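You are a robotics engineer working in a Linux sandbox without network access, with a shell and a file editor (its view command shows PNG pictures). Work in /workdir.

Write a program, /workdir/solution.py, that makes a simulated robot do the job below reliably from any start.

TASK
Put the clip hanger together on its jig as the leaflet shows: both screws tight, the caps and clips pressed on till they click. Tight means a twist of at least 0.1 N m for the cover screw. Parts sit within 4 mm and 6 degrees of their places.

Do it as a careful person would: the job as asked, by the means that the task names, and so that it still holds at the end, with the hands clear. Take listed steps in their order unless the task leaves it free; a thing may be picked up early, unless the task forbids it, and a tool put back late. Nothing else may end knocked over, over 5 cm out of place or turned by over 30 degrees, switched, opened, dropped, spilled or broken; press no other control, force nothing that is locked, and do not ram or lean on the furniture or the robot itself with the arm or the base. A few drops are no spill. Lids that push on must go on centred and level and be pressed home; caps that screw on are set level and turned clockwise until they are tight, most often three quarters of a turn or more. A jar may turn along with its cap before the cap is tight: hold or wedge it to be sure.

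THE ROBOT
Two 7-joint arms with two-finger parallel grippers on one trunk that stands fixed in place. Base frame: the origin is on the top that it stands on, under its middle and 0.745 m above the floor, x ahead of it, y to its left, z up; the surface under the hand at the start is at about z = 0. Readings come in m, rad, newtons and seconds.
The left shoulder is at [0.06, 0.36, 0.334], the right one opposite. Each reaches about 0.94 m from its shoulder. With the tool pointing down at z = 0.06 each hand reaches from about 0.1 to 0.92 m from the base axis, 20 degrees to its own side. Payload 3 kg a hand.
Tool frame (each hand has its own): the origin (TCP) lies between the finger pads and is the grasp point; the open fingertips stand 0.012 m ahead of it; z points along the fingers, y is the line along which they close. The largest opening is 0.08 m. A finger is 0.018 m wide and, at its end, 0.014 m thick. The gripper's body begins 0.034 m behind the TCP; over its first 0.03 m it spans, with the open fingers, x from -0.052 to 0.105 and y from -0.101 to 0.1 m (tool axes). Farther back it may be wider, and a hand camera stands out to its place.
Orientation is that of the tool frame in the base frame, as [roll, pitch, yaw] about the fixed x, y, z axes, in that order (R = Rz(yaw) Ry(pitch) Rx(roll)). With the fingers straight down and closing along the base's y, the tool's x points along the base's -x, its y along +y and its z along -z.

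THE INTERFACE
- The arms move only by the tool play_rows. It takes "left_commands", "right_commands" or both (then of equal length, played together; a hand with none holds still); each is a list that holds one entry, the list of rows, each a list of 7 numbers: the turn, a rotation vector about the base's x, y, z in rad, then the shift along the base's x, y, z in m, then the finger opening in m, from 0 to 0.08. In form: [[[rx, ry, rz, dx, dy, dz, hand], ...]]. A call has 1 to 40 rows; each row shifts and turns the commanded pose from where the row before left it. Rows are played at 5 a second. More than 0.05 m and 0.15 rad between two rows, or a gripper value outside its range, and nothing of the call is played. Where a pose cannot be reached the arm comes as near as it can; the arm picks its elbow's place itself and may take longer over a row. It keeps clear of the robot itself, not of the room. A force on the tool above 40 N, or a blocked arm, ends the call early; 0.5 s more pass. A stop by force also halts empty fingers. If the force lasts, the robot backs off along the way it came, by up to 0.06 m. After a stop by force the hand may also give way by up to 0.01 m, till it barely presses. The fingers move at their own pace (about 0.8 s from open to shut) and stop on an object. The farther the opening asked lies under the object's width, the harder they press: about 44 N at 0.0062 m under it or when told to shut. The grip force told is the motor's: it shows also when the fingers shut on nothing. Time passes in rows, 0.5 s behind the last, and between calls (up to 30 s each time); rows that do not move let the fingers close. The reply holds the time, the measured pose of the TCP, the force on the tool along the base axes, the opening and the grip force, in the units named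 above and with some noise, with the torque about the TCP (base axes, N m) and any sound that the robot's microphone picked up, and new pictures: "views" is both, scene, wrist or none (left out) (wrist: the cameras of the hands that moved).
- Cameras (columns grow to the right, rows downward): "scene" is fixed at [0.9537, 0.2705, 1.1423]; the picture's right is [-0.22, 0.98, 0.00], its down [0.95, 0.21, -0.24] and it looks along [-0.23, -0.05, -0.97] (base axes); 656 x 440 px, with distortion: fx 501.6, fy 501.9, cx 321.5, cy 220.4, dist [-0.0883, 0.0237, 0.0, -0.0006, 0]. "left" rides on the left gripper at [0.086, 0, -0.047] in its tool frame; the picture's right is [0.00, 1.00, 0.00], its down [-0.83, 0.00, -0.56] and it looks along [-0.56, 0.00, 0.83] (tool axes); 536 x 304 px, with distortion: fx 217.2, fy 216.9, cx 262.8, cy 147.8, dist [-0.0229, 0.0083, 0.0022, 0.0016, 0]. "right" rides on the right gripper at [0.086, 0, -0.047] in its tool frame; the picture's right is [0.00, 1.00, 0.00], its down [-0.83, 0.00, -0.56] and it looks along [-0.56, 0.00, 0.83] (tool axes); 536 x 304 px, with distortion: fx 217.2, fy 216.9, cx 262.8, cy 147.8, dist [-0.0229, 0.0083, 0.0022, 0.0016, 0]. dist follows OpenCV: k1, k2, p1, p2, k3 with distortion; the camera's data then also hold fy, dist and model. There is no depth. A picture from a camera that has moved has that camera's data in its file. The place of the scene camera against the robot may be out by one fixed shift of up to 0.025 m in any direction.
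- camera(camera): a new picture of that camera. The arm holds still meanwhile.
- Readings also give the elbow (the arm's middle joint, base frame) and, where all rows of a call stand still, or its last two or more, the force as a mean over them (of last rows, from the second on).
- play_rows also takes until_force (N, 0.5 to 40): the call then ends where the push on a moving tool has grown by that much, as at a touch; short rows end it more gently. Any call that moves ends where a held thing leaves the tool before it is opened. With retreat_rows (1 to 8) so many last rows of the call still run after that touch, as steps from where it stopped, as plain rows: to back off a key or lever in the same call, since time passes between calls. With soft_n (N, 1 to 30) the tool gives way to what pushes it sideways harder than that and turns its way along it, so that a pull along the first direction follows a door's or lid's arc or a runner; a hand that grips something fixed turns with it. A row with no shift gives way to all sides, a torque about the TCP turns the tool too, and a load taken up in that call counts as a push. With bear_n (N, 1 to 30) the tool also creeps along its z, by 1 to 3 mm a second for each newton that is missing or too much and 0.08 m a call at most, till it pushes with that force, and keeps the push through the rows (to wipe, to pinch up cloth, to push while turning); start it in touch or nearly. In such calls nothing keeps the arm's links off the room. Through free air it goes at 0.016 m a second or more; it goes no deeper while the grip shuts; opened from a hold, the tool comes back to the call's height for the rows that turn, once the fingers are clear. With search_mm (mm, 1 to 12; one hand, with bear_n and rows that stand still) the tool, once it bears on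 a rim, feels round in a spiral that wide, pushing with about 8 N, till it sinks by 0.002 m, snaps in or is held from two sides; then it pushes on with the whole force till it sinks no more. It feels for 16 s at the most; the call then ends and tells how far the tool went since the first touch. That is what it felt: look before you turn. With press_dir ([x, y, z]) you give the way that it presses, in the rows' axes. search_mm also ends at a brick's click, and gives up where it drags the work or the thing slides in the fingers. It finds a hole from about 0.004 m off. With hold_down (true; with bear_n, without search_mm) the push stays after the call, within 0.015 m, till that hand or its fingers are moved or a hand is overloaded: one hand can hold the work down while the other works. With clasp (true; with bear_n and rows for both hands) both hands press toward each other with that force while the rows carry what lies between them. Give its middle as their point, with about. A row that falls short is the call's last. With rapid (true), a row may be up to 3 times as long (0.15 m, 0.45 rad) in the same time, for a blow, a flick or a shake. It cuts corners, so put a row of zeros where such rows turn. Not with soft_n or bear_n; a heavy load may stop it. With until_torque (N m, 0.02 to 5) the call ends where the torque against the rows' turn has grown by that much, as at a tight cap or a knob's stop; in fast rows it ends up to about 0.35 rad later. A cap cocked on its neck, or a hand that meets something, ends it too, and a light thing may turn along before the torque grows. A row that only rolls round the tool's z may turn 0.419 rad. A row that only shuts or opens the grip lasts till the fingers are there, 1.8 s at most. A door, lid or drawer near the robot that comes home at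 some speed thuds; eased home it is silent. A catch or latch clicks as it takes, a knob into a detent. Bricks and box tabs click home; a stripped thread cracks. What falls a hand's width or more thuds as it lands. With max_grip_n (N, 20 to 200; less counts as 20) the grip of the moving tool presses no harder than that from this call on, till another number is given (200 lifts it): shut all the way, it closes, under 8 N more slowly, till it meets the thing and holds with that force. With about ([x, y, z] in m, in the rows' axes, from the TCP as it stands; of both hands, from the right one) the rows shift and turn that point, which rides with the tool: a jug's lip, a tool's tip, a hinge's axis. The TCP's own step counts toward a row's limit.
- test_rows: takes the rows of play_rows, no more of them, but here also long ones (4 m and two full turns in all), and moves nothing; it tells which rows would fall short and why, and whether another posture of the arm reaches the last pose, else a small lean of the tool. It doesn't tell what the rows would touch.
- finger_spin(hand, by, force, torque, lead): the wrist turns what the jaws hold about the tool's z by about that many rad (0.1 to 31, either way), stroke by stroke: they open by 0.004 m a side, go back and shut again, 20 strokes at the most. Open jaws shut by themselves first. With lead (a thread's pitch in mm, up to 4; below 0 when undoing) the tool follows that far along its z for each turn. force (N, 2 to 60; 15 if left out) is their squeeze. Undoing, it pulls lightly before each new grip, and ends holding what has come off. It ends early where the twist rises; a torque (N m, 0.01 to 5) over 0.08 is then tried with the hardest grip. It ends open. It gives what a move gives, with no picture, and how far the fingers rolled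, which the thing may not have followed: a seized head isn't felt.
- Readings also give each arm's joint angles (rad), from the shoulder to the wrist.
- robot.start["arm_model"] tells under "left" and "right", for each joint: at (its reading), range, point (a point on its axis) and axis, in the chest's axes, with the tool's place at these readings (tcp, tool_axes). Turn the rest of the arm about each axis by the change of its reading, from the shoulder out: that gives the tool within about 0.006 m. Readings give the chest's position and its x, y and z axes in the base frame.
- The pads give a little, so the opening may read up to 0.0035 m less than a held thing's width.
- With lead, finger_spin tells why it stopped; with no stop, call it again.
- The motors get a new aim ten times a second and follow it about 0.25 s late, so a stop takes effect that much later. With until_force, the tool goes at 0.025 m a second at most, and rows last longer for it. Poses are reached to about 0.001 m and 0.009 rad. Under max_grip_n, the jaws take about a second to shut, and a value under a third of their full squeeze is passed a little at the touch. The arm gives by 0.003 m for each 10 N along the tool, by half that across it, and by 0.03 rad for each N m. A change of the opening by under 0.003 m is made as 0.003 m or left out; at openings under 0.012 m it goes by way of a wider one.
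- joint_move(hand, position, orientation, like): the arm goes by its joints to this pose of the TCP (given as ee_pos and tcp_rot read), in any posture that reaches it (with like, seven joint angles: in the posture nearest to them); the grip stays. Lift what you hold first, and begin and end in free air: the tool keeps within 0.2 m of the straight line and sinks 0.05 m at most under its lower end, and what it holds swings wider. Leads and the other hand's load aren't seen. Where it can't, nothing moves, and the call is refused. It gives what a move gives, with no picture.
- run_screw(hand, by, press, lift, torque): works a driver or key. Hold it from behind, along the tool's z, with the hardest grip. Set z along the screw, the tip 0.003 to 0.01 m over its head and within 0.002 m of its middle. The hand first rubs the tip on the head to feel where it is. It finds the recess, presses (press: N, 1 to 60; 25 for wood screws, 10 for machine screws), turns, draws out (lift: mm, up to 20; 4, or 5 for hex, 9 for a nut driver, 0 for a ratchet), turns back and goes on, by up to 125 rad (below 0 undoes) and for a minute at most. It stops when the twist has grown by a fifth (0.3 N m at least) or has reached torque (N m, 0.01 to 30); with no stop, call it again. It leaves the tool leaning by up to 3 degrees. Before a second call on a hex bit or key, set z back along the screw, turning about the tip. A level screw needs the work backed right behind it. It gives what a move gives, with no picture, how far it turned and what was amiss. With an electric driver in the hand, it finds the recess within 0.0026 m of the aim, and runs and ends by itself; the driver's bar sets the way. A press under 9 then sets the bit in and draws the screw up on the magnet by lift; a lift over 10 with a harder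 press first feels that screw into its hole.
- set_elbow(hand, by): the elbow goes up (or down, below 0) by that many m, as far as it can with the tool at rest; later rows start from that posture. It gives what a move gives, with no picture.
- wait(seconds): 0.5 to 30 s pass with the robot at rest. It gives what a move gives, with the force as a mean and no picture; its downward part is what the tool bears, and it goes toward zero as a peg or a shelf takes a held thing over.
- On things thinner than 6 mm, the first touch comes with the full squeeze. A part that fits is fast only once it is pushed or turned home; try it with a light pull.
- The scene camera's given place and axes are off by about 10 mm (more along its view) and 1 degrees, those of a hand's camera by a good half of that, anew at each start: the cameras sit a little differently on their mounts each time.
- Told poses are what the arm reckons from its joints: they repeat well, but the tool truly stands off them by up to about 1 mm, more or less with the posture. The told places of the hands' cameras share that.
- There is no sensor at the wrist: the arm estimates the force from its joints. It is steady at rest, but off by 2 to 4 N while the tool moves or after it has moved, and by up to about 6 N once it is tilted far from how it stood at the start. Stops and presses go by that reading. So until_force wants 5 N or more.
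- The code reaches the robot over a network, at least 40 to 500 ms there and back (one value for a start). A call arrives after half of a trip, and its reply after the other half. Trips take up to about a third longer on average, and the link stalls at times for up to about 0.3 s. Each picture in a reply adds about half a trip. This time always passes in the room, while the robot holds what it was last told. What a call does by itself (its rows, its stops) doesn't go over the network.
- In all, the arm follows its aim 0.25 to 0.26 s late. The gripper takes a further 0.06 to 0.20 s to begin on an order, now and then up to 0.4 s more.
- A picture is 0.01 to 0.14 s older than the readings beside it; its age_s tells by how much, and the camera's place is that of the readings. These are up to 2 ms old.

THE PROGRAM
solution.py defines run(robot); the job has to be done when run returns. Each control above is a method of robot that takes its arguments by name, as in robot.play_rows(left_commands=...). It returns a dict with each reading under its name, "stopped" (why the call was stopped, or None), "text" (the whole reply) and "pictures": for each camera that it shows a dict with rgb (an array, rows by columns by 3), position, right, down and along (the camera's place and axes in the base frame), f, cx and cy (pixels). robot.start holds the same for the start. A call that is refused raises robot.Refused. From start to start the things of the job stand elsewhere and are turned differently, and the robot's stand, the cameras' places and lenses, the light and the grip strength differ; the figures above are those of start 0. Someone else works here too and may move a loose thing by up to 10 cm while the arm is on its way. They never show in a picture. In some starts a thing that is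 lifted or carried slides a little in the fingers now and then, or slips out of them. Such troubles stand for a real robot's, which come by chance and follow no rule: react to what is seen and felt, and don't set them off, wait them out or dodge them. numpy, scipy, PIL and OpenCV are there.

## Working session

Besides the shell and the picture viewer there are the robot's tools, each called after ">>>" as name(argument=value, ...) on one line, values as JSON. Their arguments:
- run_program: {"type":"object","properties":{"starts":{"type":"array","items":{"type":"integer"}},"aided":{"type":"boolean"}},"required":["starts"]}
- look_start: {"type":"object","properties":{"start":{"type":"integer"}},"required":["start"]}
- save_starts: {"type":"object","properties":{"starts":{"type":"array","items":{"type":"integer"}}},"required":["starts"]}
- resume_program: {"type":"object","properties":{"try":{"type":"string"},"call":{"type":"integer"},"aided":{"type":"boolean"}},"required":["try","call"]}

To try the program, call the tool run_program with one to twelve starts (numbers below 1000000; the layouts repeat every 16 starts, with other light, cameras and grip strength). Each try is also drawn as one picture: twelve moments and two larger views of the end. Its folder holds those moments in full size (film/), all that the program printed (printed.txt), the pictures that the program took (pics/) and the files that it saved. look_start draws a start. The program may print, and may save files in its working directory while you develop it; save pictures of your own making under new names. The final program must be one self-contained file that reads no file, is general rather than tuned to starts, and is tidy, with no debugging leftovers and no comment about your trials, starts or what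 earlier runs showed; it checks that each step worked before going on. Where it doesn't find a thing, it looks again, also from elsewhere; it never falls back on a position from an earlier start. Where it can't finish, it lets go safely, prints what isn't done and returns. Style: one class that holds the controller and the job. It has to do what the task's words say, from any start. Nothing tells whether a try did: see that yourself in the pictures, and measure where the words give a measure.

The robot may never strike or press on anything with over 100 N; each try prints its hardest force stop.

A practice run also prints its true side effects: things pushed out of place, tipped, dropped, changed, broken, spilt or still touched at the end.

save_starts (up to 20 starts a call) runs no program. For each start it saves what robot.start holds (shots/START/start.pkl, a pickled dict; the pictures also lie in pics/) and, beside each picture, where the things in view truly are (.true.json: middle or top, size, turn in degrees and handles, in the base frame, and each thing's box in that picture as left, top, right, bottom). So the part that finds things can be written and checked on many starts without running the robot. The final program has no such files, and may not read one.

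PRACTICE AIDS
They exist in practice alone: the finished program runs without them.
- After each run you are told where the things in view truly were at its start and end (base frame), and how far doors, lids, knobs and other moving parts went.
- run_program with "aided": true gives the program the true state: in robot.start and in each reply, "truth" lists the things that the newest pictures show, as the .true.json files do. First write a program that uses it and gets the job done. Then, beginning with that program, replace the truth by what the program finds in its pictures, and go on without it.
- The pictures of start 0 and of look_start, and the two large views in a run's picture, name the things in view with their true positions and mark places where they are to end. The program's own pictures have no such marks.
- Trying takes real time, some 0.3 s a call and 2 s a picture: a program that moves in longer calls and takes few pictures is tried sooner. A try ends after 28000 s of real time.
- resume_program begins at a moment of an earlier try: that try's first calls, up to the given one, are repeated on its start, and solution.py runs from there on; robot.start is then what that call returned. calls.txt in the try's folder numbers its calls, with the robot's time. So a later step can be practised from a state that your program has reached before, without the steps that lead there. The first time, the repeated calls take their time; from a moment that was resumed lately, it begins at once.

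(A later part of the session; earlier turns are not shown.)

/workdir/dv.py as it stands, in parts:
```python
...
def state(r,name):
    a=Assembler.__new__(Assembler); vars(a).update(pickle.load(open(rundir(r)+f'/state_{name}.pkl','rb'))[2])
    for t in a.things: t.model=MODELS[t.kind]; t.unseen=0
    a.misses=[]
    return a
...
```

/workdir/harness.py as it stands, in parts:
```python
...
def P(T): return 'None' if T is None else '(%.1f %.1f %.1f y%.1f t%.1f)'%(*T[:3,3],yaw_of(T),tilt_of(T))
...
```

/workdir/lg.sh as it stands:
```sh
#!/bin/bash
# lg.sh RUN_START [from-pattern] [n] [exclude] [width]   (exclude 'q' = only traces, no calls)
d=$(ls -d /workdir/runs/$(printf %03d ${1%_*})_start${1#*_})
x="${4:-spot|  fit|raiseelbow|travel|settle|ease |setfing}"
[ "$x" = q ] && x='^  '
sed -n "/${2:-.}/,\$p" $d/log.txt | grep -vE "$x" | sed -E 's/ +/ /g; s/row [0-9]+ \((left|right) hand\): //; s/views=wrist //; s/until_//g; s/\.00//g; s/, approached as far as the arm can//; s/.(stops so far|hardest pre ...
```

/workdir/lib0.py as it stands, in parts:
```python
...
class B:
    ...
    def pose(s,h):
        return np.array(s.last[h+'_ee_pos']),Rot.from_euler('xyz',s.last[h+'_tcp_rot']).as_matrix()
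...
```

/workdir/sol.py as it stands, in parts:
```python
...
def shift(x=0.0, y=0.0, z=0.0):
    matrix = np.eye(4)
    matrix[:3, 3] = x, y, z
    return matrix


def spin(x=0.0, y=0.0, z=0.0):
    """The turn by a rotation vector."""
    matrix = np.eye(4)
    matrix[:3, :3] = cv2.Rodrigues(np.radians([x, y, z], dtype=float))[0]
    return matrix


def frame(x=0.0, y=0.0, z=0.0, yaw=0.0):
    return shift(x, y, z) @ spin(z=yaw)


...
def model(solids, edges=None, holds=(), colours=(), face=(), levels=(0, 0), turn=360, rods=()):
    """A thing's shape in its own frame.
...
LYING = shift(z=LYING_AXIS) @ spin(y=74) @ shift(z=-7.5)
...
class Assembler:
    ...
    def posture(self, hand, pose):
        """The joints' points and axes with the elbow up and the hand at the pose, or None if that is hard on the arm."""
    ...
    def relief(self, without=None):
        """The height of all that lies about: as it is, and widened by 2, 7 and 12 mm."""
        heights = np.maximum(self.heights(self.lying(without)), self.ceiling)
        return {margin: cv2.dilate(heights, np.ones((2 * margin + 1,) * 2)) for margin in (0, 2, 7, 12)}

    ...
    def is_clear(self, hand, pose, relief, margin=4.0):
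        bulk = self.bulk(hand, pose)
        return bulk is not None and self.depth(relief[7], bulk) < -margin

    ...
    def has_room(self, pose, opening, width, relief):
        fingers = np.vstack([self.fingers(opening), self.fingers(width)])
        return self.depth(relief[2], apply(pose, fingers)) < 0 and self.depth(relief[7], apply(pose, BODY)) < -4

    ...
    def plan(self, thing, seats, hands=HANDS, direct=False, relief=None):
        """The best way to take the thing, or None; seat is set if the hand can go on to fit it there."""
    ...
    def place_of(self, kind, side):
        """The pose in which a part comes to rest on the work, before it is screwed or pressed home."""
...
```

```bash
cd /workdir && cat src/g_survey* src/h_pick*
```

```text
    # ------------------------------------------------------------ finding things

    def park(self, hand):
        if norm(gap(self.aim[hand], PARKS[hand])[:3]) > 30:
            self.travel(hand, PARKS[hand])

    def look(self, hand, point, distance, yaw, pitch=20.0):
        """A list with the hand's view of the point; it is empty if the point can't be looked at."""
        self.park(OTHER[hand])
        if not self.held[hand]:
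            self.opening[hand] = WIDE
        pose = self.viewpoint(hand, point, distance, yaw, pitch)
        if pose is None:
            return []
        self.travel(hand, pose)
        return [self.snap(hand)]

    def look_on_jig(self, hand, x, y, distance, yaw=0.0, pitch=20.0, z=PLATE_TOP):
        return self.look(hand, apply(self.jig.pose, (x, y, z)), distance, yaw_of(self.jig.pose) - 90 + yaw, pitch)

    @staticmethod
    def spot_jig(view, rough, turns=(0,)):
        """The jig's pose in a view, after its score; an uncalibrated camera may put it above or under the table."""
        yaws = [yaw_of(rough) + turn + change for turn in turns for change in range(-4, 5, 2)]
        return best_of([spot_colour([view], "jig", rough[:2, 3], 40, z, 2.0, yaws) for z in range(-36, 37, 6)])

    def find_jig(self):
        """Finds the jig by its green plate, and which way it faces by its blocks; returns the views taken."""
        _, plate = best_of([spot_colour([self.view(camera, picture)], "plate", (550, 0), 600, 0, 3.0)
                            for camera, picture in self.reply["pictures"].items()])
        for x, y in [plate[:2, 3]] + [(x, y) for y in (100, 400, -150) for x in (650, 400)]:
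            for view in self.look("left", (x, y, 0), 370, 0, 25):
                _, plate = spot_colour([view], "plate", (x, y), 300, 0, 3.0)
                score, pose = self.spot_jig(view, plate, (0, 180))
                if score > 0.4:
                    self.jig = self.thing("jig", frame(*pose[:2, 3], 0, yaw_of(pose)))
                    self.things.append(self.jig)
                    return [view]
        raise RuntimeError("the jig was not found")

    def note_tall_things(self, views):
        """Notes where the leaflet and the screwdriver stand, so that the hands can go low."""
        self.things = [thing for thing in self.things if thing.kind not in ("leaflet", "screwdriver")]
        for view in views:
            view.pose = view.told @ self.mount[view.camera]
        score, pose = find_leaflet([masked(view, [self.jig], 15) for view in views], self.jig.pose)
        if score > 0.1:
            self.things.append(self.thing("leaflet", pose))
        score, pose = best_of([spot([view], "screwdriver", view.pose[:2, 3], 450, 0) for view in views])
        if score > 0.33:
            self.things.append(self.thing("screwdriver", pose))
        self.ceiling = 0.0

    def calibrate(self, hand):
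        """Measures how the hand's camera sits on its mount, from pictures of the jig."""
        if hand == "left":
            plan = [(0, 0, 230, 0, 30), (110, -20, 150, 0, 20), (-110, -20, 150, 0, 20), (-60, 0, 170, -80, 30),
                    (0, 0, 170, -170, 5), (60, 0, 170, 80, 0), (0, 0, 120, -10, 0)]
        else:
            plan = [(-70, 0, 230, 0, 10), (-130, -20, 150, 0, 10), (20, 0, 150, 0, 10), (-70, 0, 170, -60, 0),
                    (-70, 0, 170, 100, 25), (-70, 0, 170, 190, 25), (-50, 0, 130, 40, 0)]
        for turn in (0, 20, -20):
            views = [view for x, y, distance, yaw, pitch in plan
                     for view in self.look_on_jig(hand, x, y, distance, yaw + turn, pitch)]
            guesses = [self.spot_jig(view, self.jig.pose)[1] for view in views]
            mount, pose, error = calibrate(views, guesses, self.jig.pose)
            if error < 0.6:
                self.mount[hand] = mount
                return pose
        raise RuntimeError(f"the {hand} camera could not be calibrated")

    def prepare(self):
        """Finds the jig, calibrates the cameras and finds all that lies round the jig."""
        views = self.find_jig()
        for hand, side in zip(HANDS, (1, -1)):
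            views += self.look_on_jig(hand, side * 420, 100, 370, 0, 25)
            views += self.look_on_jig(hand, side * 120, 250, 350, 180, 10, z=80)
        self.note_tall_things(views)
        self.calibrate("right")
        self.jig.pose = self.calibrate("left")
        self.note_tall_things(views)
        self.survey()

    def hide_others(self, view, kind, thing=None, work=True):
        """The view without the known things that could be taken for a part of this kind, the work included or not."""
        grounds = [] if "wood" in MODELS[kind].colours else ["board"]
        others = [other for other in self.things if other is not thing and other.kind not in grounds + ["jig"]
                  and (work or not other.fitted or other.kind == kind)]
        if kind in ("board", "left arm", "right arm"):
            return masked(masked(view, others, 2), [SimpleNamespace(pose=self.jig.pose, model=MODELS["blocks"])], 2)
        if kind in ("screw", "clip"):
            return masked(masked(view, others, 6), [SimpleNamespace(pose=self.jig.pose, model=MODELS["blocks"])], 3)
        return masked(view, others, 2)

    def floors(self, kind, pose, doubt=0.0):
        """The heights on which a part may lie there: those of the table, the board, the jig's plate or the work."""
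        points = np.vstack([apply(pose, MODELS[kind].skin) + (x, y, 0) for x, y in arc(0, 0, doubt, range(0, 360, 90))])
        heights = self.height_at(self.heights([thing for thing in self.things if thing.kind in ("jig", "board")]), points)
        floors = {0.0 if height < 4 else 8.0 if height < 10 or 16.9 < height < 19 else PLATE_TOP for height in heights}
        floors |= set(self.height_at(self.heights([thing for thing in self.things if thing.fitted]), points).round()) - {0}
        return sorted(floors | {18.0} if 8 in floors and kind in ("cover", "yoke") else floors)

    def seek(self, views, kind, centre, reach, thing=None, work=True):
        """The rough pose of the thing, or of another part of its kind than those known, or None."""
        views = [self.hide_others(view, kind, thing, work) for view in views]
        if not views:
            return None
        score, pose = spot(views, kind, centre, reach, 0 if thing is None else min(thing.pose[2, 3], 18 if work else 45))
        if kind != "board":
            middle = apply(pose, MODELS[kind].middle)
            score, pose = best_of([spot(views, kind, middle, 15, floor) for floor in self.floors(kind, pose)])
        return pose if score > SURE.get(kind, 0.52) else None

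    def note_board(self, views):
        pose = self.seek(views, "board", self.jig.pose[:2, 3], 620)
        if pose is not None:
            views = [view for view in views if norm(view.pose[:2, 3] - pose[:2, 3]) < 260]
            poses = [pose @ spin(z=turn + change) for turn in (0, 180) for change in (-1.5, 0, 1.5)]
            pose = search(views, MODELS["board"].edges, poses, 6, 1.0)
            self.things.append(self.thing("board", refine(views, "board", pose, LEVEL)[0]))

    def note_parts(self, views):
        for index, kind in enumerate(PARTS):
            if sum(thing.kind == kind for thing in self.things) > PARTS[:index].count(kind):
                continue
            pose = self.seek(views, kind, self.jig.pose[:2, 3], 620)
            if pose is not None:
                self.things.append(self.thing(kind, pose))
        plates = sorted((thing for thing in self.things if thing.kind in ("cover", "yoke") and not thing.fitted),
                        key=lambda thing: darkness(views, thing.pose))
        if len(plates) == 2:
            for thing, kind in zip(plates, ("yoke", "cover")):
                thing.kind, thing.model = kind, MODELS[kind]

    def survey(self):
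        """Looks the table over, from other sides if need be, till every loose part is found."""
        for shifted, yaw in ((0, 0), (70, 50), (-70, -50)):
            views = [view for hand, side in zip(HANDS, (1, -1))
                     for x, y in ((140, -140), (140, 70), (140, 280), (430, 280), (430, 70), (430, -140))
                     for view in self.look_on_jig(hand, side * x + shifted, y + shifted / 2, 270, yaw, z=0)]
            self.things = [thing for thing in self.things if thing.fitted or thing.kind not in PARTS + ["board"]]
            self.note_board(views)
            self.note_parts(views)
            if sum(thing.kind in PARTS for thing in self.things) == len(PARTS):
                return

    # ------------------------------------------------------------ taking and carrying

    def missed(self, pose):
        """How often a grip or a resting place like this one has come to nothing."""
        return sum(norm(gap(pose, miss)[:3]) < 12 and norm(gap(pose, miss)[3:]) < 20 for miss in self.misses)

    def has_room(self, pose, opening, width, relief):
        fingers = np.vstack([self.fingers(opening), self.fingers(width)])
        return self.depth(relief[2], apply(pose, fingers)) < 0 and self.depth(relief[7], apply(pose, BODY)) < -4

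    def can_reach(self, hand, pose, relief):
        return self.is_clear(hand, pose, relief) and self.posture(hand, shift(z=30) @ pose) is not None

    def best_seat(self, hand, hold, seats, relief):
        """Of the seats on which the hand can fit a part that it holds so, the easiest for its wrist; or None."""
        seats = sorted(seats, key=lambda seat: abs(self.twist(hand, seat @ hold.pose) - self.bearing(hand, seat)))
        return next((seat for seat in seats if hold.suits and self.distance(hand, seat @ hold.pose) < 770
                     and self.can_reach(hand, seat @ hold.pose, relief)), None)

    def plan(self, thing, seats, hands=HANDS, direct=False, relief=None):
        """The best way to take the thing, or None; seat is set if the hand can go on to fit it there."""
        relief = relief or self.relief(thing)
        best = None
        for hold in thing.model.holds:
            if best and hold.cost >= best.cost or direct and not hold.suits:
                continue
            pose = thing.pose @ hold.pose
            for hand in hands if self.has_room(pose, hold.opening, hold.width, relief) else ():
                if self.can_reach(hand, pose, relief):
                    seat = self.best_seat(hand, hold, seats, relief)
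                    cost = (hold.cost + 4 * (seat is None) + 1.5 * self.missed(thing.pose @ hold.spot)
                            + self.distance(hand, pose) / 1000)
                    if (not best or cost < best.cost) and not (direct and seat is None):
                        best = SimpleNamespace(hand=hand, hold=hold, seat=seat, cost=cost)
        return best

    def measure(self, thing, pose, views):
        """A loose part's exact pose from a rough one, after the share of its edges that agree with it."""
        kind = thing.kind
        views = [self.hide_others(view, kind, thing, False) for view in views]
        if kind == "screw":
            middle = apply(pose, thing.model.middle)
            return best_of([refine_screw(views, middle, floor, rest) for rest in (LYING, PROPPED)
                            for floor in self.floors(kind, shift(*middle), 9)])
        if kind == "cap":
            pose, share = refine(views, kind, pose, LEVEL)
            return share, shift(*pose[:3, 3])
        pose, share = refine(views, kind, pose, FREE)
        floor = min(self.floors(kind, pose), key=lambda floor: abs(floor - pose[2, 3]))
        if kind != "hook" and tilt_of(pose) < (25 if kind == "bar" else 8) and abs(pose[2, 3] - floor) < 6:
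            flat, flat_share = refine(views, kind, frame(*pose[:2, 3], floor, yaw_of(pose)), LEVEL)
            if flat_share > share - 0.1:
                return flat_share, flat
        return share, pose

    def inspect(self, hand, thing):
        """Looks closely at a loose part and notes how it lies; returns the views, none if it isn't there."""
        kind, middle = thing.kind, apply(thing.pose, thing.model.middle)
        yaw, pitch = self.bearing(hand, thing.pose) + 110 * thing.unseen, 20
        if kind in ACROSS:
            yaw, pitch = yaw + wrap(2 * (yaw_of(thing.pose) + ACROSS[kind] - yaw)) / 2, 0 if kind == "clip" else 20
        views = self.look(hand, middle, NEAR.get(kind, 130), yaw, pitch)
        if kind == "screw" and views:
            views += self.look(hand, middle, 110, yaw_of(views[0].hand) + (-90 if hand == "left" else 90), 5)
        for work in (True, False) if views else ():
            poses = [pose for pose in (self.seek(views, kind, middle, 60, thing, work), thing.pose) if pose is not None]
            share, pose = best_of([self.measure(thing, pose, views) for pose in poses])
            if share > (0.46 if kind == "screw" else 0.55):
                thing.pose = pose @ frame(0, -20, 0, 180) if kind == "clip" and jaw_sign(views[0], pose) < 0 else pose
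                return views
        thing.unseen += 1
        return []

    def find_again(self, hand, thing):
        """Seeks a part that is not where it was: first round that place, then on the whole table."""
        middle = apply(thing.pose, thing.model.middle)
        for turn in (0, 70):
            views = self.look(hand, middle, 280, self.bearing(hand, thing.pose) + turn)
            pose = self.seek(views, thing.kind, middle, 200, thing)
            if pose is not None:
                thing.pose = pose
                return
        self.survey()

    def set_fingers(self, hand, opening):
        self.play(hand, [self.aim[hand]], opening)

    def ease(self, hand):
        """Takes the pressure off after a touch."""
        self.move(hand, shift(z=max(self.force(hand)[2], 0) / STIFFNESS) @ self.aim[hand])

    def is_unmoved(self, thing, view):
        if thing.kind == "screw":
            share, pose = self.measure(thing, thing.pose, [view])
            seen, noted = (project(view, apply(each, thing.model.middle)) for each in (pose, thing.pose))
            return share > 0.3 and norm(seen - noted) < 15
        layers = layers_of(self.hide_others(view, thing.kind, thing, False), thing.kind, thing.pose)
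        return fit(layers, thing.pose, (2, 2, 1, 1, 1, 1), (6, 3, 1.5))[1] > 0.5

    def note_held(self, hand, thing, pose):
        """Notes the thing as lying so in the hand's frame, and where it comes from."""
        self.held[hand] = SimpleNamespace(thing=thing, pose=pose, width=self.width(hand), source=self.hand(hand) @ pose)

    def pick(self, hand, thing, hold, views):
        """Grips the thing, if a last look finds it unmoved; returns whether it is in the hand."""
        planned = thing.pose @ hold.pose
        self.travel(hand, shift(z=45) @ planned, hold.opening)
        view = self.snap(hand)
        if not self.is_unmoved(thing, view):
            return False
        _, thing.pose = self.measure(thing, thing.pose, views + [view])
        goal = thing.pose @ hold.pose
        if norm(gap(planned, goal)[3:]) > 15:
            return False
        self.move(hand, shift(z=30) @ goal)
        if self.move(hand, goal, 4, until_force=8):
            self.ease(hand)
        x, _, z = (inv(goal) @ self.hand(hand))[:3, 3]
        if z < 2.5:
            self.set_fingers(hand, 0)
            if -hold.play - 2 < self.width(hand) - hold.width < hold.play and self.width(hand) > 1.5:
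                self.note_held(hand, thing, shift(-x, 0, -z) @ inv(hold.pose))
                return True
            self.set_fingers(hand, hold.opening)
        self.move(hand, shift(z=30) @ goal)
        return False

    def let_go(self, hand, spare=8.0):
        """Opens the fingers and lifts the hand off."""
        held, self.held[hand] = self.held[hand], None
        held.thing.pose = self.hand(hand) @ held.pose
        self.set_fingers(hand, max(held.width + spare, 14))
        self.move(hand, shift(z=30) @ self.aim[hand], 10)

    def check_hold(self, hand):
        """Breaks off the step if the part has left the hand, and notes it as lying below."""
        held = self.held[hand]
        if held and abs(self.width(hand) - held.width) > min(2.5, held.width / 2):
            self.let_go(hand)
            floor = self.height_at(self.heights(self.work()), apply(held.thing.pose, held.thing.model.middle))
            held.thing.pose = frame(*held.thing.pose[:2, 3], floor, yaw_of(held.thing.pose))
            raise InterruptedError(f"the {held.thing.kind} slipped out")

    def carry(self, hand, goal):
        """Takes the held part to the hand's goal; returns whether it arrived."""
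        return any(not self.travel(hand, goal) for _ in range(3))

    def free_places(self, hand, relief):
        """Poses on and round the jig in which the held part would lie flat and clear, the handiest first."""
        thing, now, grasp = self.held[hand].thing, self.aim[hand], inv(self.held[hand].pose)
        rest = LYING if thing.kind == "screw" else shift(*-thing.model.middle[:2])
        spots = np.array([(x, y, 0) for x in range(-400, 401, 20) for y in range(-130, 211, 20)], float)
        places = []
        for yaw in range(0, 360, 30):
            points = spots[:, None] + apply(spin(z=yaw) @ rest, thing.model.skin)
            low = self.height_at(relief[0], apply(self.jig.pose, points)).min(1)
            high = self.height_at(relief[12], apply(self.jig.pose, points)).max(1)
            inside = np.all(np.abs(points[..., :2] - (0, 40)) < (430, 190), axis=(1, 2))
            free = inside & (low == high) & np.isin(low, (0, PLATE_TOP))
            for (x, y, _), floor in zip(spots[free], low[free]):
                pose = self.jig.pose @ frame(x, y, floor, yaw) @ rest
                turn = abs(self.twist(hand, pose @ grasp) - self.twist(hand, now))
                places.append((norm(pose[:2, 3] - thing.pose[:2, 3]) / 100 + turn / 90 + (floor == 0), pose))
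        return [pose for _, pose in sorted(places, key=lambda place: place[0])]

    def resting_places(self, hand, seats):
        """Free places from which a hand that reaches the seat can take the held part, if possible so as to suit it."""
        held, relief = self.held[hand], self.relief()
        kind, doubt = held.thing.kind, 12 if held.thing.kind == "screw" else 3
        fitters = [other for other in HANDS if self.distance(other, seats[0]) < 760]
        for direct, pose in product((True, False), self.free_places(hand, relief)):
            near = [other for other in fitters if self.distance(other, pose) < 730]
            if near and not self.missed(pose) and self.can_reach(hand, pose @ inv(held.pose), relief):
                landings = (self.thing(kind, nudge(pose, (0, 0, 0, 0, 0, turn))) for turn in (0, -doubt, doubt))
                if all(self.plan(landing, seats, near, direct, relief) for landing in landings):
                    yield pose

    def put_down(self, hand, pose):
        goal = pose @ inv(self.held[hand].pose)
        if self.carry(hand, shift(z=14) @ goal):
            if self.move(hand, shift(z=-4) @ goal, 2, until_force=6):
                self.ease(hand)
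            self.let_go(hand)

    def ferry(self, hand, seats):
        """Lays the held part down where it can be taken anew, or else where it came from."""
        thing = self.held[hand].thing
        for pose in chain(islice(self.resting_places(hand, seats), 3), [self.held[hand].source]):
            self.misses.append(pose)
            self.put_down(hand, pose)
            if not self.held[hand]:
                return
        raise RuntimeError(f"the {thing.kind} could not be laid down")

    def take(self, kind, seats):
        """Gets a loose part of this kind into a hand that can fit it; returns that hand and its seat."""
        for _ in range(12):
            loose = [thing for thing in self.things if thing.kind == kind and not thing.fitted]
            if not loose:
                self.survey()
                continue
            in_the_way = [thing for thing in loose if norm(gap(thing.pose, seats[0])[:2]) < 30]
            plans = [(self.plan(thing, seats), thing) for thing in in_the_way or loose]
            plan, thing = min(plans, key=lambda pair: pair[0].cost if pair[0] else np.inf)
            hand = plan.hand if plan else self.nearest(thing.pose)
            views = self.inspect(hand, thing)
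            if not views:
                self.find_again(hand, thing)
                continue
            plan = self.plan(thing, seats, [hand])
            if not plan:
                continue
            if not self.pick(hand, thing, plan.hold, views):
                self.misses.append(thing.pose @ plan.hold.spot)
            elif plan.seat is None:
                self.ferry(hand, seats)
            else:
                return hand, plan.seat
        raise RuntimeError(f"the {kind} could not be taken")
```

```bash
cd /workdir && cat x_drag.py | head -40; grep -n "STEPS" -A 18 src/b_models.py | head -40; cat x_dev.py
```

```text
def run(robot):
    a=restore(robot); a.reply=robot.start; h='left'
    def show(t):
        v=a.review(h,apply(a.jig.pose,(0,-60,30))); print(t,[(k,p[2].round(1),x['tilt']) for k,T,p,x in true_things(a.reply.get('truth')) if k in('cap','bar','clip')])
    def top(t):
        a.clicked=False; p=apply(t.pose,(0,0,15.5)); z=a.touch(h,p,0); a.press(h,0); c=a.clicked; a.move(h,shift(z=5)@a.aim[h],6); z2=a.touch(h,p,0); a.move(h,shift(z=20)@a.aim[h],6); print('cap',P(t.pose),'%.1f %.1f'%(z,z2),c)
    caps=[t for t in a.things if t.kind=='cap']
    show('start')
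    for t in caps: top(t); show('after')
164:STEPS = [("yoke", ("yoke", 0, 5)), ("hook", ("hook", 0, 12)), ("right arm", ("right arm", 1, 19)),
165-         ("left arm", ("left arm", -1, 19)), ("cover", ("cover", 0, 5)), ("right screw", ("screw", 1, 6)),
166-         ("left screw", ("screw", -1, 6)), ("tightening of the screws", None), ("bar", ("bar", 0, 19)),
167-         ("right cap", ("cap", 1, 5)), ("left cap", ("cap", -1, 5)), ("right clip", ("clip", 1, 10)),
168-         ("left clip", ("clip", -1, 10))]
169-SURE = {"clip": 0.66, "screw": 0.5, "hook": 0.4, "cap": 0.5}
170-NEAR = {"bar": 220, "left arm": 160, "right arm": 160, "screw": 100, "cap": 110, "clip": 120}
171-ACROSS = {"clip": 0, "bar": 90}
172-LEVEL = 5, 5, 0.01, 0.01, 0.01, 5
173-FREE = 5, 5, 5, 8, 8, 5
import time as _time
def has(a,k,n=1): return sum(t.kind==k and t.fitted for t in a.things)>=n
for _x in('touch','run_down','snap_on','survey','ferry','tighten'): trace(_x)
_fp=Assembler.fit_part; _ts=Assembler.tighten_screws; _pr=Assembler.prepare; _times=[]
def _done(self,name):
    self.done=getattr(self,'done',[])+[name]; save(self,name); _times.append('%s %d/%d'%(name,_calls[0],self.reply['time_s']))
def _fit_part(self,kind,side,depth):
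    name=kind.replace(' ','')+{0:'',1:'1',-1:'2'}[side*(' ' not in kind)]
    if name not in self.done: L('STEP',name); _fp(self,kind,side,depth); _done(self,name)
def _tighten(self):
    if 'tight' not in self.done: L('STEP tight'); _ts(self); _done(self,'tight')
def _prepare(self):
    if 'prep' not in getattr(self,'done',[]): _pr(self); _done(self,'prep')
Assembler.fit_part=_fit_part; Assembler.tighten_screws=_tighten; Assembler.prepare=_prepare
def _guard(name):
    f=getattr(Assembler,name)
    def w(self,*x,**k):
        if _calls[0]>LIMIT and not getattr(self,'over',0): self.over=1; raise RuntimeError('call limit')
        return f(self,*x,**k)
    setattr(Assembler,name,w)
LIMIT=1100; _guard('inspect'); _guard('survey')
def run(robot):
    a=restore(robot) if _STATE else Assembler(robot); t0=_time.time()
    try: a.assemble()
    except Exception as e: L(_tb.format_exc()); print(_tb.format_exc()[-400:])
    L('END',' '.join(_times)); print(_times[-1:],_calls[0],'calls %.0fs real'%(_time.time()-t0))
```

```bash
cd /workdir && ./lg.sh 55_278 "STEP screw1" 70 q 170
```

```text
STEP screw1
seek [v62 v63] screw [ 669.2 -366.7 4.3] 60 screw(662.0 -366.7 2.2 y0.0 t74.0) True -> (662.0 -364.7 2.2 y0.0 t74.0) 
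measure screw(662.0 -366.7 2.2 y0.0 t74.0) (662.0 -364.7 2.2 y0.0 t74.0) [v62 v63] -> [0.69 (679.4 -365.6 2.2 y177.0 t74.0)] err [ 0.2 -0.2 0.3] yaw 0.0 tilt 74
measure screw(662.0 -366.7 2.2 y0.0 t74.0) (662.0 -366.7 2.2 y0.0 t74.0) [v62 v63] -> [0.69 (679.4 -365.9 2.2 y174.0 t74.0)] err [ 0.2 -0.2 0.3] yaw 0.0 tilt 74
inspect right screw(679.4 -365.6 2.2 y177.0 t74.0) -> [v62 v63] 
measure screw(679.4 -365.6 2.2 y177.0 t74.0) (679.4 -365.6 2.2 y177.0 t74.0) [v64] -> [0.62 (676.8 -365.1 1.0 y-171.0 t29.0)] err [ 1.2 -0.7 3.6] yaw -0.0 tilt 74
measure screw(679.4 -365.6 2.2 y177.0 t74.0) (679.4 -365.6 2.2 y177.0 t74.0) [v62 v63 v64] -> [0.65 (679.4 -365.6 2.2 y177.0 t74.0)] err [ 0.2 -0.2 0.3] yaw 0.0 tilt 74
pick right screw(679.4 -365.6 2.2 y177.0 t74.0) {spot=(4.5 0.0 9.3 y0.0 t74.0) opening=25 pose=(-7.1 0.0 12.6 y0.0 t74.0) cost=1.57} [v62 v63] -> True 
put_down right (681.6 -9.7 14.2 y179.9 t74.0) -> None 
ferry right [(665.1 195.0 29.2 y89.9 t0.0) (665.1 195.0 29.2 y119.9 t0.0) (665.1 195.0 29.2 y149.9 t0.0) (665.1 195.0 29.2 y179.9 t0.0) (665.1 195.0 29.2 y-150.1 t0.0) (6
seek [v65 v66] screw [674.7 -10.2 16.3] 60 screw(681.9 -10.1 14.2 y180.0 t74.0) True -> (663.5 -10.2 14.2 y0.0 t74.0) 
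measure screw(681.9 -10.1 14.2 y180.0 t74.0) (663.5 -10.2 14.2 y0.0 t74.0) [v65 v66] -> [0.71 (682.4 -9.3 14.2 y-177.0 t74.0)] err [0.2 0.3 0.3] yaw -0.0 tilt 74
measure screw(681.9 -10.1 14.2 y180.0 t74.0) (681.9 -10.1 14.2 y180.0 t74.0) [v65 v66] -> [0.71 (682.4 -9.3 14.2 y-177.0 t74.0)] err [0.2 0.3 0.3] yaw -0.0 tilt 74
inspect right screw(682.4 -9.3 14.2 y-177.0 t74.0) -> [v65 v66] 
measure screw(682.4 -9.3 14.2 y-177.0 t74.0) (682.4 -9.3 14.2 y-177.0 t74.0) [v67] -> [0.62 (679.8 -9.5 13.0 y-177.0 t29.0)] err [1.2 0.3 3.6] yaw -0.0 tilt 74
measure screw(682.4 -9.3 14.2 y-177.0 t74.0) (682.4 -9.3 14.2 y-177.0 t74.0) [v65 v66 v67] -> [0.68 (682.4 -9.3 14.2 y-177.0 t74.0)] err [0.2 0.3 0.3] yaw -0.0 tilt 74
pick right screw(682.4 -9.3 14.2 y-177.0 t74.0) {spot=(4.5 0.0 9.3 y0.0 t74.0) opening=25 pose=(-7.1 0.0 12.6 y0.0 t74.0) cost=1.57} [v65 v66] -> True 
put_down right (681.7 10.3 14.2 y179.9 t74.0) -> None 
ferry right [(665.1 195.0 29.2 y89.9 t0.0) (665.1 195.0 29.2 y119.9 t0.0) (665.1 195.0 29.2 y149.9 t0.0) (665.1 195.0 29.2 y179.9 t0.0) (665.1 195.0 29.2 y-150.1 t0.0) (6
seek [v68 v69] screw [674.8 10.8 16.3] 60 screw(682.0 10.8 14.3 y180.0 t74.2) True -> (666.6 10.8 14.2 y0.0 t74.0) 
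measure screw(682.0 10.8 14.3 y180.0 t74.2) (666.6 10.8 14.2 y0.0 t74.0) [v68 v69] -> [0.68 (681.5 10.3 14.2 y180.0 t74.0)] err [0.3 0.3 0.3] yaw 0.0 tilt 74
measure screw(682.0 10.8 14.3 y180.0 t74.2) (682.0 10.8 14.3 y180.0 t74.2) [v68 v69] -> [0.68 (681.5 10.3 14.2 y180.0 t74.0)] err [0.3 0.3 0.3] yaw 0.0 tilt 74
inspect left screw(681.5 10.3 14.2 y180.0 t74.0) -> [v68 v69] 
measure screw(681.5 10.3 14.2 y180.0 t74.0) (681.5 10.3 14.2 y180.0 t74.0) [v70] -> [0.58 (678.9 10.9 13.0 y-171.0 t29.0)] err [1.3 0.3 3.6] yaw -0.0 tilt 74
measure screw(681.5 10.3 14.2 y180.0 t74.0) (681.5 10.3 14.2 y180.0 t74.0) [v68 v69 v70] -> [0.62 (681.0 10.7 14.2 y-177.0 t74.0)] err [-0.2 0.3 0.3] yaw -0.0 tilt 74
pick left screw(681.0 10.7 14.2 y-177.0 t74.0) {spot=(4.5 0.0 9.3 y0.0 t74.0) opening=18 pose=(-7.1 0.0 12.6 y0.0 t74.0) cost=2.14} [v68 v69] -> True 
put_down left (714.9 537.5 14.2 y-90.1 t74.0) -> None 
ferry left [(665.1 195.0 29.2 y89.9 t0.0) (665.1 195.0 29.2 y119.9 t0.0) (665.1 195.0 29.2 y149.9 t0.0) (665.1 195.0 29.2 y179.9 t0.0) (665.1 195.0 29.2 y-150.1 t0.0) (66
seek [v71 v72] screw [714.3 529.4 16.2] 60 screw(714.3 536.6 14.1 y-89.8 t73.6) True -> None 
measure screw(714.3 536.6 14.1 y-89.8 t73.6) (714.3 536.6 14.1 y-89.8 t73.6) [v71 v72] -> [0.09 (712.2 523.6 2.2 y-153.0 t74.0)] err [ -8.2 -10.6 -11.7] yaw 0.0 tilt 74
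seek [v71 v72] screw [714.3 529.4 16.2] 60 screw(714.3 536.6 14.1 y-89.8 t73.6) False -> None 
measure screw(714.3 536.6 14.1 y-89.8 t73.6) (714.3 536.6 14.1 y-89.8 t73.6) [v71 v72] -> [0.09 (712.2 523.6 2.2 y-153.0 t74.0)] err [ -8.2 -10.6 -11.7] yaw 0.0 tilt 74
inspect left screw(714.3 536.6 14.1 y-89.8 t73.6) -> [] 
seek [v73] screw [714.3 529.4 16.2] 200 screw(714.3 536.6 14.1 y-89.8 t73.6) -> (642.1 351.4 14.2 y0.0 t74.0) 
find_again left screw(642.1 351.4 14.2 y0.0 t74.0) -> None 
seek [v74 v75] screw [649.3 351.4 16.3] 60 screw(642.1 351.4 14.2 y0.0 t74.0) True -> (561.1 351.4 2.2 y0.0 t74.0) 
measure screw(642.1 351.4 14.2 y0.0 t74.0) (561.1 351.4 2.2 y0.0 t74.0) [v74 v75] -> [0.34 (576.6 352.7 2.2 y84.0 t74.0)] err [-136.7 -171.1 -11.7] yaw 0.0 tilt 74
measure screw(642.1 351.4 14.2 y0.0 t74.0) (642.1 351.4 14.2 y0.0 t74.0) [v74 v75] -> [0.46 (647.0 353.0 13.0 y-93.0 t29.0)] err [ -67.2 -181.6 3.6] yaw -0.0 tilt 74
inspect left screw(647.0 353.0 13.0 y-93.0 t29.0) -> [v74 v75] 
measure screw(647.0 353.0 13.0 y-93.0 t29.0) (647.0 353.0 13.0 y-93.0 t29.0) [v76] -> [0.65 (648.3 353.9 13.0 y105.0 t29.0)] err [ -66.7 -173.6 3.6] yaw 0.0 tilt 74
measure screw(647.0 353.0 13.0 y-93.0 t29.0) (647.0 353.0 13.0 y-93.0 t29.0) [v74 v75 v76] -> [0.37 (647.5 353.0 13.0 y-93.0 t29.0)] err [ -66.7 -181.6 3.6] yaw -0.0 tilt
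pick left screw(647.5 353.0 13.0 y-93.0 t29.0) {spot=(-1.6 0.0 11.1 y0.0 t29.0) opening=25 pose=(-7.4 0.0 21.6 y0.0 t29.0) cost=0.57} [v74 v75] -> False 
seek [v77 v78] screw [647.3 349.4 19.6] 60 screw(647.5 353.0 13.0 y-93.0 t29.0) True -> (561.1 350.4 2.2 y0.0 t74.0) 
measure screw(647.5 353.0 13.0 y-93.0 t29.0) (561.1 350.4 2.2 y0.0 t74.0) [v77 v78] -> [0.37 (573.4 350.2 1.0 y-21.0 t29.0)] err [-137.2 -182.1 -8.4] yaw -0.0 tilt 74
measure screw(647.5 353.0 13.0 y-93.0 t29.0) (647.5 353.0 13.0 y-93.0 t29.0) [v77 v78] -> [0.45 (646.6 353.0 13.0 y-87.0 t29.0)] err [ -67.2 -181.6 3.6] yaw 0.0 tilt 74
seek [v77 v78] screw [647.3 349.4 19.6] 60 screw(647.5 353.0 13.0 y-93.0 t29.0) False -> (561.1 350.4 2.2 y0.0 t74.0) 
measure screw(647.5 353.0 13.0 y-93.0 t29.0) (561.1 350.4 2.2 y0.0 t74.0) [v77 v78] -> [0.37 (573.4 350.2 1.0 y-21.0 t29.0)] err [-137.2 -182.1 -8.4] yaw -0.0 tilt 74
measure screw(647.5 353.0 13.0 y-93.0 t29.0) (647.5 353.0 13.0 y-93.0 t29.0) [v77 v78] -> [0.45 (646.6 353.0 13.0 y-87.0 t29.0)] err [ -67.2 -181.6 3.6] yaw 0.0 tilt 74
inspect left screw(647.5 353.0 13.0 y-93.0 t29.0) -> [] 
seek [v79] screw [647.3 349.4 19.6] 200 screw(647.5 353.0 13.0 y-93.0 t29.0) -> (567.1 348.4 2.2 y0.0 t74.0) 
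find_again left screw(567.1 348.4 2.2 y0.0 t74.0) -> None 
seek [v80 v81] screw [ 749.2 -217.4 4.3] 60 screw(742.0 -217.4 2.2 y0.0 t74.0) True -> (740.0 -213.4 2.2 y0.0 t74.0) 
measure screw(742.0 -217.4 2.2 y0.0 t74.0) (740.0 -213.4 2.2 y0.0 t74.0) [v80 v81] -> [0.66 (749.2 -216.9 1.0 y-147.0 t29.0)] err [-0.8 0.1 -0.4] yaw -0.0 tilt 29
measure screw(742.0 -217.4 2.2 y0.0 t74.0) (742.0 -217.4 2.2 y0.0 t74.0) [v80 v81] -> [0.66 (749.7 -218.6 1.0 y-168.0 t29.0)] err [-0.8 -0.4 -0.4] yaw 0.0 tilt 29
inspect right screw(749.2 -216.9 1.0 y-147.0 t29.0) -> [v80 v81] 
measure screw(749.2 -216.9 1.0 y-147.0 t29.0) (749.2 -216.9 1.0 y-147.0 t29.0) [v82] -> [0.62 (750.7 -216.9 1.0 y-147.0 t29.0)] err [ 0.7 0.1 -0.4] yaw -0.0 tilt 29
measure screw(749.2 -216.9 1.0 y-147.0 t29.0) (749.2 -216.9 1.0 y-147.0 t29.0) [v80 v81 v82] -> [0.60 (749.5 -217.4 1.0 y-156.0 t29.0)] err [-0.8 0.1 -0.4] yaw -0.0 tilt 
pick right screw(749.5 -217.4 1.0 y-156.0 t29.0) {spot=(-1.6 0.0 11.1 y0.0 t29.0) opening=25 pose=(-7.4 0.0 21.6 y0.0 t29.0) cost=0.57} [v80 v81] -> True 
put_down right (528.1 -113.1 2.2 y29.9 t74.0) -> None 
ferry right [(665.1 195.0 29.2 y89.9 t0.0) (665.1 195.0 29.2 y119.9 t0.0) (665.1 195.0 29.2 y149.9 t0.0) (665.1 195.0 29.2 y179.9 t0.0) (665.1 195.0 29.2 y-150.1 t0.0) (6
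seek [v83 v84] screw [ 534. -109.7 4.2] 60 screw(527.8 -113.3 2.1 y30.5 t74.0) True -> (527.8 -106.7 2.2 y0.0 t74.0) 
measure screw(527.8 -113.3 2.1 y30.5 t74.0) (527.8 -106.7 2.2 y0.0 t74.0) [v83 v84] -> [0.57 (526.5 -114.1 2.2 y33.0 t74.0)] err [-0.5 -0.2 0.3] yaw 0.0 tilt 74
measure screw(527.8 -113.3 2.1 y30.5 t74.0) (527.8 -113.3 2.1 y30.5 t74.0) [v83 v84] -> [0.57 (527.2 -113.9 2.2 y36.0 t74.0)] err [0. 0.3 0.3] yaw 0.0 tilt 74
inspect left screw(527.2 -113.9 2.2 y36.0 t74.0) -> [v83 v84] 
measure screw(527.2 -113.9 2.2 y36.0 t74.0) (527.2 -113.9 2.2 y36.0 t74.0) [v85] -> [0.77 (525.8 -113.3 2.2 y30.0 t74.0)] err [-1. 0.3 0.3] yaw 0.0 tilt 74
measure screw(527.2 -113.9 2.2 y36.0 t74.0) (527.2 -113.9 2.2 y36.0 t74.0) [v83 v84 v85] -> [0.61 (526.7 -113.9 2.2 y36.0 t74.0)] err [-0.5 0.3 0.3] yaw 0.0 tilt 74
pick left screw(526.7 -113.9 2.2 y36.0 t74.0) {spot=(-1.6 0.0 11.1 y0.0 t29.0) opening=25 pose=(-7.4 0.0 21.6 y0.0 t29.0) cost=0.57} [v83 v84] -> True 
take screw [(665.1 195.0 29.2 y89.9 t0.0) (665.1 195.0 29.2 y119.9 t0.0) (665.1 195.0 29.2 y149.9 t0.0) (665.1 195.0 29.2 y179.9 t0.0) (665.1 195.0 29.2 y-150.1 t0.0) (66
aim_at left (665.1 195.0 29.2 y-60.1 t0.0) -> (661.5 201.3 49.9 y-60.2 t29.0) 
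aim_at left (665.1 195.0 29.2 y-60.1 t0.0) -> (661.4 201.3 49.9 y-60.1 t29.0) 
```

```bash
cd /workdir && cat dv.py | head -90; cat sim.py | head -50; grep -n "def screw_holds" -B2 -A25 src/b_models.py; sed -n 1,60p src/b_models.py
```

```text
import pickle,glob,sys,time,os
exec(open('/workdir/sol.py').read())
exec('import pickle as _pk\ndef P'+open('/workdir/harness.py').read().split('def P',1)[1].split('_s=spot')[0])
def rundir(r):
    r=str(r)
    if '_' in r: a,b=r.split('_'); return glob.glob(f'/workdir/runs/{int(a):03d}_start{b}')[0]
    return sorted(glob.glob(f'/workdir/runs/{int(r):03d}_*'))[0]
def lv(f,mount=None):
    d=pickle.load(open(f,'rb')); v=SimpleNamespace(**d); v.raw=v.rgb; v.rgb=v.rgb.astype(np.float32); v.clear=v.clear.astype(np.float32); v.maps=colours(v.rgb,v.cast); v.name=f.split('view_')[-1][:-4]
    if mount: v.pose=v.told@mount[v.camera]
    return v
def views(r,pat='*',cal=True):
    d=rundir(r); m=pickle.load(open(d+'/cal.pkl','rb'))[1] if cal and os.path.exists(d+'/cal.pkl') else None
    return [lv(f,m) for f in sorted(glob.glob(f'{d}/view_{pat}.pkl'))]
def seen(r): return pickle.load(open(rundir(r)+'/seen.pkl','rb'))
def jigof(r): return pickle.load(open(rundir(r)+'/cal.pkl','rb'))[0]
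TH=Assembler.thing
def state(r,name):
    a=Assembler.__new__(Assembler); vars(a).update(pickle.load(open(rundir(r)+f'/state_{name}.pkl','rb'))[2])
    for t in a.things: t.model=MODELS[t.kind]; t.unseen=0
    a.misses=[]
    return a
SURVEYS=['8_16','8_18','9_19','9_23','9_25','9_27','9_29']
def label(im,t): 
    im=np.ascontiguousarray(np.clip(im,0,255).astype(np.uint8)); cv2.putText(im,str(t),(3,14),0,0.45,(255,0,255),1); return im
def draw(v,kind,T,sc=1,col=(255,0,255),im=None,edges=None):
    if im is None: im=cv2.resize(v.raw,None,fx=sc,fy=sc,interpolation=cv2.INTER_CUBIC)
    for p in project(v,apply(T,((MODELS[kind].edges if MODELS[kind].edges is not None else silhouette(v,MODELS[kind],T)) if edges is None else edges)[:,:3])): cv2.circle(im,tuple(np.int32(np.clip(((p+.5)*sc-.5)*8,-1e6,1e6))),4,col,-1,cv2.LINE_AA,3)
    return im
def crop(v,im,point,w,h,sc=1):
    c=(project(v,np.array(point,float)[None])[0]+.5)*sc
    return cv2.warpAffine(im,np.float32([[1,0,round(w/2-c[0])],[0,1,round(h/2-c[1])]]),(w,h))
def sheet(f,ims,cols,sc=1):
    ims=[cv2.resize(np.clip(i,0,255).astype(np.uint8),None,fx=sc,fy=sc,interpolation=cv2.INTER_CUBIC if sc>=1 else cv2.INTER_AREA) for i in ims]
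    h=max(i.shape[0] for i in ims);w=max(i.shape[1] for i in ims);W=np.zeros((-(-len(ims)//cols)*h,cols*w,3),np.uint8)
    for k,i in enumerate(ims): W[k//cols*h:k//cols*h+i.shape[0],k%cols*w:k%cols*w+i.shape[1]]=i
    cv2.imwrite(f,W[:,:,::-1])
if __name__=='__main__' and sys.argv[0].endswith('dv.py'):
    r=sys.argv[1]; cols=int(sys.argv[2]); sc=float(sys.argv[3])
    vs=[v for q in r.split(',') for p in sys.argv[4:] for v in views(q,p)]
    sheet('/workdir/v/a.png',[label(v.raw.copy(),v.name) for v in vs],cols,sc)
def rebuild(r,v,st='prep'):
    a=state(r,st); a.things=[TH(k,T) for k,T,f in v.things]
    for t,(k,T,f) in zip(a.things,v.things): t.fitted=f
    a.jig=[t for t in a.things if t.kind=='jig'][0]; a.held=dict.fromkeys(HANDS); a.reply={'truth':v.truth}
    for h,(k,T) in v.held.items(): a.held[h]=SimpleNamespace(thing=min((t for t in a.things if t.kind==k and not t.fitted),key=lambda t:norm(t.pose[:3,3]-v.hand[:3,3])),pose=T,width=v.width)
    return a
def at(r,call): return [v for v in (lv(f) for f in sorted(glob.glob(rundir(r)+'/view_*.pkl')) if pickle.load(open(f,'rb'))['call']==call)][0]
def L(*a): pass
# plans the whole job offline on true layouts
exec(open('dv.py').read())
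import re,json,multiprocessing as mp
def world(n):
    s=pickle.load(open(f'shots/{n}/start.pkl','rb'))
    class R: start=s
    a=Assembler(R); a.ceiling=0; seen={}
    for f in glob.glob(f'shots/{n}/pics/*.true.json'):
        j=json.load(open(f)); j=j['things'] if isinstance(j,dict) else j
        for t in j: seen[t['name'],tuple(np.round(t['centre'],2))]=t
    for k,T,p,t in true_things(list(seen.values())):
        if k=='screw': T=frame(*p[:2],8*(p[2]>8),t['yaw'])@LYING if t['tilt']>50 else frame(*p[:2],0,177)@PROPPED
        if k=='leaflet': T[2,3]=0
        if k=='hook': T[2,3]=max(T[2,3],0)+.5
        if k=='cap': T=shift(*T[:3,3])
        if k in PARTS and k!='screw' and T[2,3]<1.5 and k!='hook': T[2,3]=0
        a.things.append(TH(k,T))
    a.jig=TH('jig',frame(415,20,0,90) if n%16==9 else frame(665,170,0,90)); a.things.append(a.jig)
    return a
def job(n):
    a=world(n); out=[]
    a.inspect=lambda h,t:[1]
    def pick(h,t,hold,v): a.held[h]=SimpleNamespace(thing=t,width=hold.width,source=t.pose,pose=inv(hold.pose)); a.aim[h]=t.pose@hold.pose; out.append(h[0]+('%d'%tilt_of(t.pose@hold.pose) if tilt_of(t.pose@hold.pose)>2 else '')); return True
    def put(h,pose): a.held[h].thing.pose=pose; a.held[h]=None
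    def survey(): raise RuntimeError('unseen')
    a.pick,a.put_down,a.survey=pick,put,survey; a.park=a.travel=lambda *x:None; a.move=lambda *x,**k:out.append('d')
    for name,part in STEPS:
        if not part: continue
        kind,side,_=part; out.append(' '+kind[:2]+':'); t0=time.time()
        try:
            place=a.place_of(kind,side); seats=[place@spin(z=y) for y in range(0,360,max(MODELS[kind].turn,30))]
            h,seat=a.take(kind,seats); t=a.held[h].thing; a.held[h]=None
        except RuntimeError as e:
            lo=[t for t in a.things if t.kind==kind and not t.fitted]
            out.append('?' if not lo else 'FAIL'+P(lo[0].pose)); seat=place
            t=lo[0] if lo else TH(kind,place)
            if not lo: a.things.append(t)
        t.pose=seat@shift(z=-5*(kind=='screw')); t.fitted=True
        if time.time()-t0>10: out.append('(%ds)'%(time.time()-t0))
    return '%d %s'%(n,''.join(out))
if __name__=='__main__' and sys.argv[0]=='sim.py':
    ns=[int(x) for x in sys.argv[1:]] or sorted(int(d.split('/')[1]) for d in glob.glob('shots/*'))
    with mp.Pool(4) as p:
        for s in p.imap(job,ns):
            if sys.argv[1:] or 'FAIL' in s or 's)' in s or max(len(re.sub(r'\d','',x)) for x in s.split())>5: print(s[:330],flush=True)


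# ---------------------------------------------------------------- the robot and the work

HANDS = ("left", "right")
OTHER = {"left": "right", "right": "left"}
DOWN = np.diag([-1.0, 1.0, -1.0, 1.0])
LENS = np.array([-86.0, 0.0, 47.0])
SIGHT = np.array([0.5624, 0.0, -0.8269])
TIP = 12.0
WIDE = 80.0
STIFFNESS = 2.4
JOINT_MARGINS = [0.15, 0.15, 0.15, 0.03, 0.15, 0.15, 0.03]
PARKS = {"left": frame(430, 620, 320), "right": frame(430, -480, 320)}
CORNER = np.array([-200.0, -900.0])
BODY = np.array([(x, y, z) for x in (-30, -10, 10, 30) for y in range(-102, 103, 12) for z in (34, 95)]
                + [(x, y, z) for x in (43, 55) for y in (-15, 0, 15) for z in (43, 83)]
                + [(x, y, z) for x in (-112, -101, -90, -78) for y in (-17, -6, 6, 17) for z in (50, 85)]
                + [(x, 0, 70) for x in (-66, -54, -42)]
                + [(x, y, z) for x, y in disc(0, 0, 110) for z in (100, 160)], float)
BALL = np.array([(x, y, z) for z in (0, -0.5, -0.8, -0.97) for x, y in disc(0, 0, 2 * np.sqrt(1 - z * z))])


def model(solids, edges=None, holds=(), colours=(), face=(), levels=(0, 0), turn=360, rods=()):
    """A thing's shape in its own frame.

    solids: convex prisms (outline, bottom, top); edges: what the cameras measure; holds: how it can be held;
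    face: the outlines that have its colours from above, between the two levels; turn: its symmetry;
    rods: its round brass pieces (one end, the other end, radius).
    """
    skin = [(*point, z) for outline, low, high in solids for z in (low, high)
            for a, b in zip(outline, np.roll(outline, -1, axis=0))
            for point in np.linspace(a, b, int(norm(b - a) / 10) + 1, endpoint=False)]
    low, high = np.min(skin, axis=0), np.max(skin, axis=0)
    prisms = [np.array([(x, y, z) for x, y in outline for z in (low, high)], float) for outline, low, high in solids]
    return SimpleNamespace(prisms=prisms, edges=edges, holds=sorted(holds, key=lambda hold: hold.cost), colours=colours,
                           face=face, levels=levels, turn=turn, rods=rods, skin=np.array(skin),
                           middle=(low + high) / 2, size=norm(high - low))


def grip(x, y, z, yaws, width, slack, cost=0.0, leans=(0, -10, 10, -20, 20, -30, 30), asides=(0,), play=2, base=np.eye(4)):
    """The holds at one place of the frame base, with the fingertips down at z or up to slack higher.

    A hold has the hand's pose in the thing's frame, the width that it finds, give or take play, and the opening
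    that it comes with; upright ones at a cost under 1 suit assembly.
    """
    return [SimpleNamespace(spot=base @ frame(x, y, z, yaw), width=width, opening=min(width + spare, WIDE), play=play,
                            pose=base @ frame(x, y, z + rise + 4 * np.sin(np.radians(abs(lean))), yaw) @ spin(y=lean)
                            @ shift(aside - 5 * np.sign(lean), 0, TIP),
                            suits=cost < 1 and not lean, cost=cost + abs(lean) / 10 + rise / 5 + 8 / spare)
            for yaw, lean, aside, rise, spare in product(yaws, leans, asides, {0, slack / 2, slack}, (14, 7))]


def screw_model():
    """A lying screw is moved in any grip; to stand it up, the leaning fingers take its head by their tips."""
    holds = grip(-2.3, 0, -0.9, [0], 11, 0, leans=(0,), base=shift(z=13) @ spin(y=-29))
    for x, yaws, width, cost in ((3, [0, 180], 11, 1), (1, [30, -30, 150, -150], 14, 2), (0, [90, -90], 17, 2),
                                 (0, [60, -60, 120, -120], 17, 2.5)):
        holds += grip(x, 0, 0.5, yaws, width, 2, cost, play=8, base=inv(LYING))
    holds += grip(1.5, 0, 0.5, range(0, 360, 10), 15, 0, 6, (0,), (-7, 7), 8, inv(LYING))
```

```bash
cd /workdir && cat > t1.py <<'E'
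exec(open('dv.py').read())
a=state('55_278','cover')
print([(t.kind,P(t.pose)) for t in a.things if not t.fitted])
seats=[a.place_of('screw',1)@spin(z=y) for y in range(0,360,30)]
s=[t for t in a.things if t.kind=='screw'][0]
s=min((t for t in a.things if t.kind=='screw'),key=lambda t:t.pose[1,3])
for x,y,yaw in ((681.6,-9.7,179.9),(681.9,-10.1,180),(681.7,10.3,179.9),(682,10.8,180),(681.5,10.3,180),(681.5,10.3,177),(681.5,10.3,183),(681.5,10.3,168),(681.5,10.3,192)):
    s.pose=frame(x,y,0,yaw)@shift(z=12)@shift(*-LYING[:2,3])@LYING
    rel=a.relief(s); h=s.model.holds[0]; pose=s.pose@h.pose
    p=a.plan(s,seats,['left'])
    print(P(s.pose),p and (p.seat is not None,round(p.cost,2)),P(pose),a.has_room(pose,h.opening,h.width,rel),a.posture('left',pose) is not None,a.posture('left',shift(z=30)@pose) is not None,a.is_clear('left',pose,rel))
E
python3 t1.py
```

```text
[('base', '(60.0 359.9 0.0 y0.0 t0.0)'), ('base', '(60.0 -360.1 0.0 y0.0 t0.0)'), ('jig', '(664.6 170.3 0.0 y89.9 t0.0)'), ('leaflet', '(484.6 184.5 0.0 y89.4 t0.0)'), ('screwdriver', '(498.0 637.5 0.0 y0.0 t0.0)'), ('board', '(594.6 -209.7 -0.0 y86.6 t0.0)'), ('bar', '(560.7 518.7 0.0 y-178.9 t0.0)'), ('cap', '(518.3 94.1 0.0 y0.0 t0.0)'), ('cap', '(554.3 403.1 0.0 y0.0 t0.0)'), ('clip', '(691.6 679.6 0.0 y40.0 t0.0)'), ('clip', '(694.4 595.0 0.0 y80.0 t0.0)'), ('screw', '(742.0 -217.4 2.2 y0.0 t74.0)'), ('screw', '(662.0 -366.7 2.2 y0.0 t74.0)')]
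(681.6 -9.7 14.2 y179.9 t74.0) (False, np.float64(6.29)) (662.9 -9.7 27.3 y179.9 t45.0) True False False False
(681.9 -10.1 14.2 y180.0 t74.0) (False, np.float64(6.29)) (663.2 -10.1 27.3 y180.0 t45.0) True False False False
(681.7 10.3 14.2 y179.9 t74.0) (False, np.float64(6.85)) (663.0 10.3 27.3 y179.9 t45.0) True False False False
(682.0 10.8 14.2 y180.0 t74.0) (False, np.float64(6.85)) (663.3 10.8 27.3 y180.0 t45.0) True False False False
(681.5 10.3 14.2 y180.0 t74.0) (False, np.float64(6.85)) (662.8 10.3 27.3 y180.0 t45.0) True False False False
(681.5 10.3 14.2 y177.0 t74.0) (False, np.float64(6.85)) (662.8 11.3 27.3 y177.0 t45.0) True False False False
(681.5 10.3 14.2 y-177.0 t74.0) (False, np.float64(6.28)) (662.8 9.3 27.3 y-177.0 t45.0) True False False False
(681.5 10.3 14.2 y168.0 t74.0) (False, np.float64(6.85)) (663.2 14.2 27.3 y168.0 t45.0) False False False False
(681.5 10.3 14.2 y-168.0 t74.0) (True, np.float64(1.27)) (663.2 6.4 27.3 y-168.0 t45.0) True True True True
```

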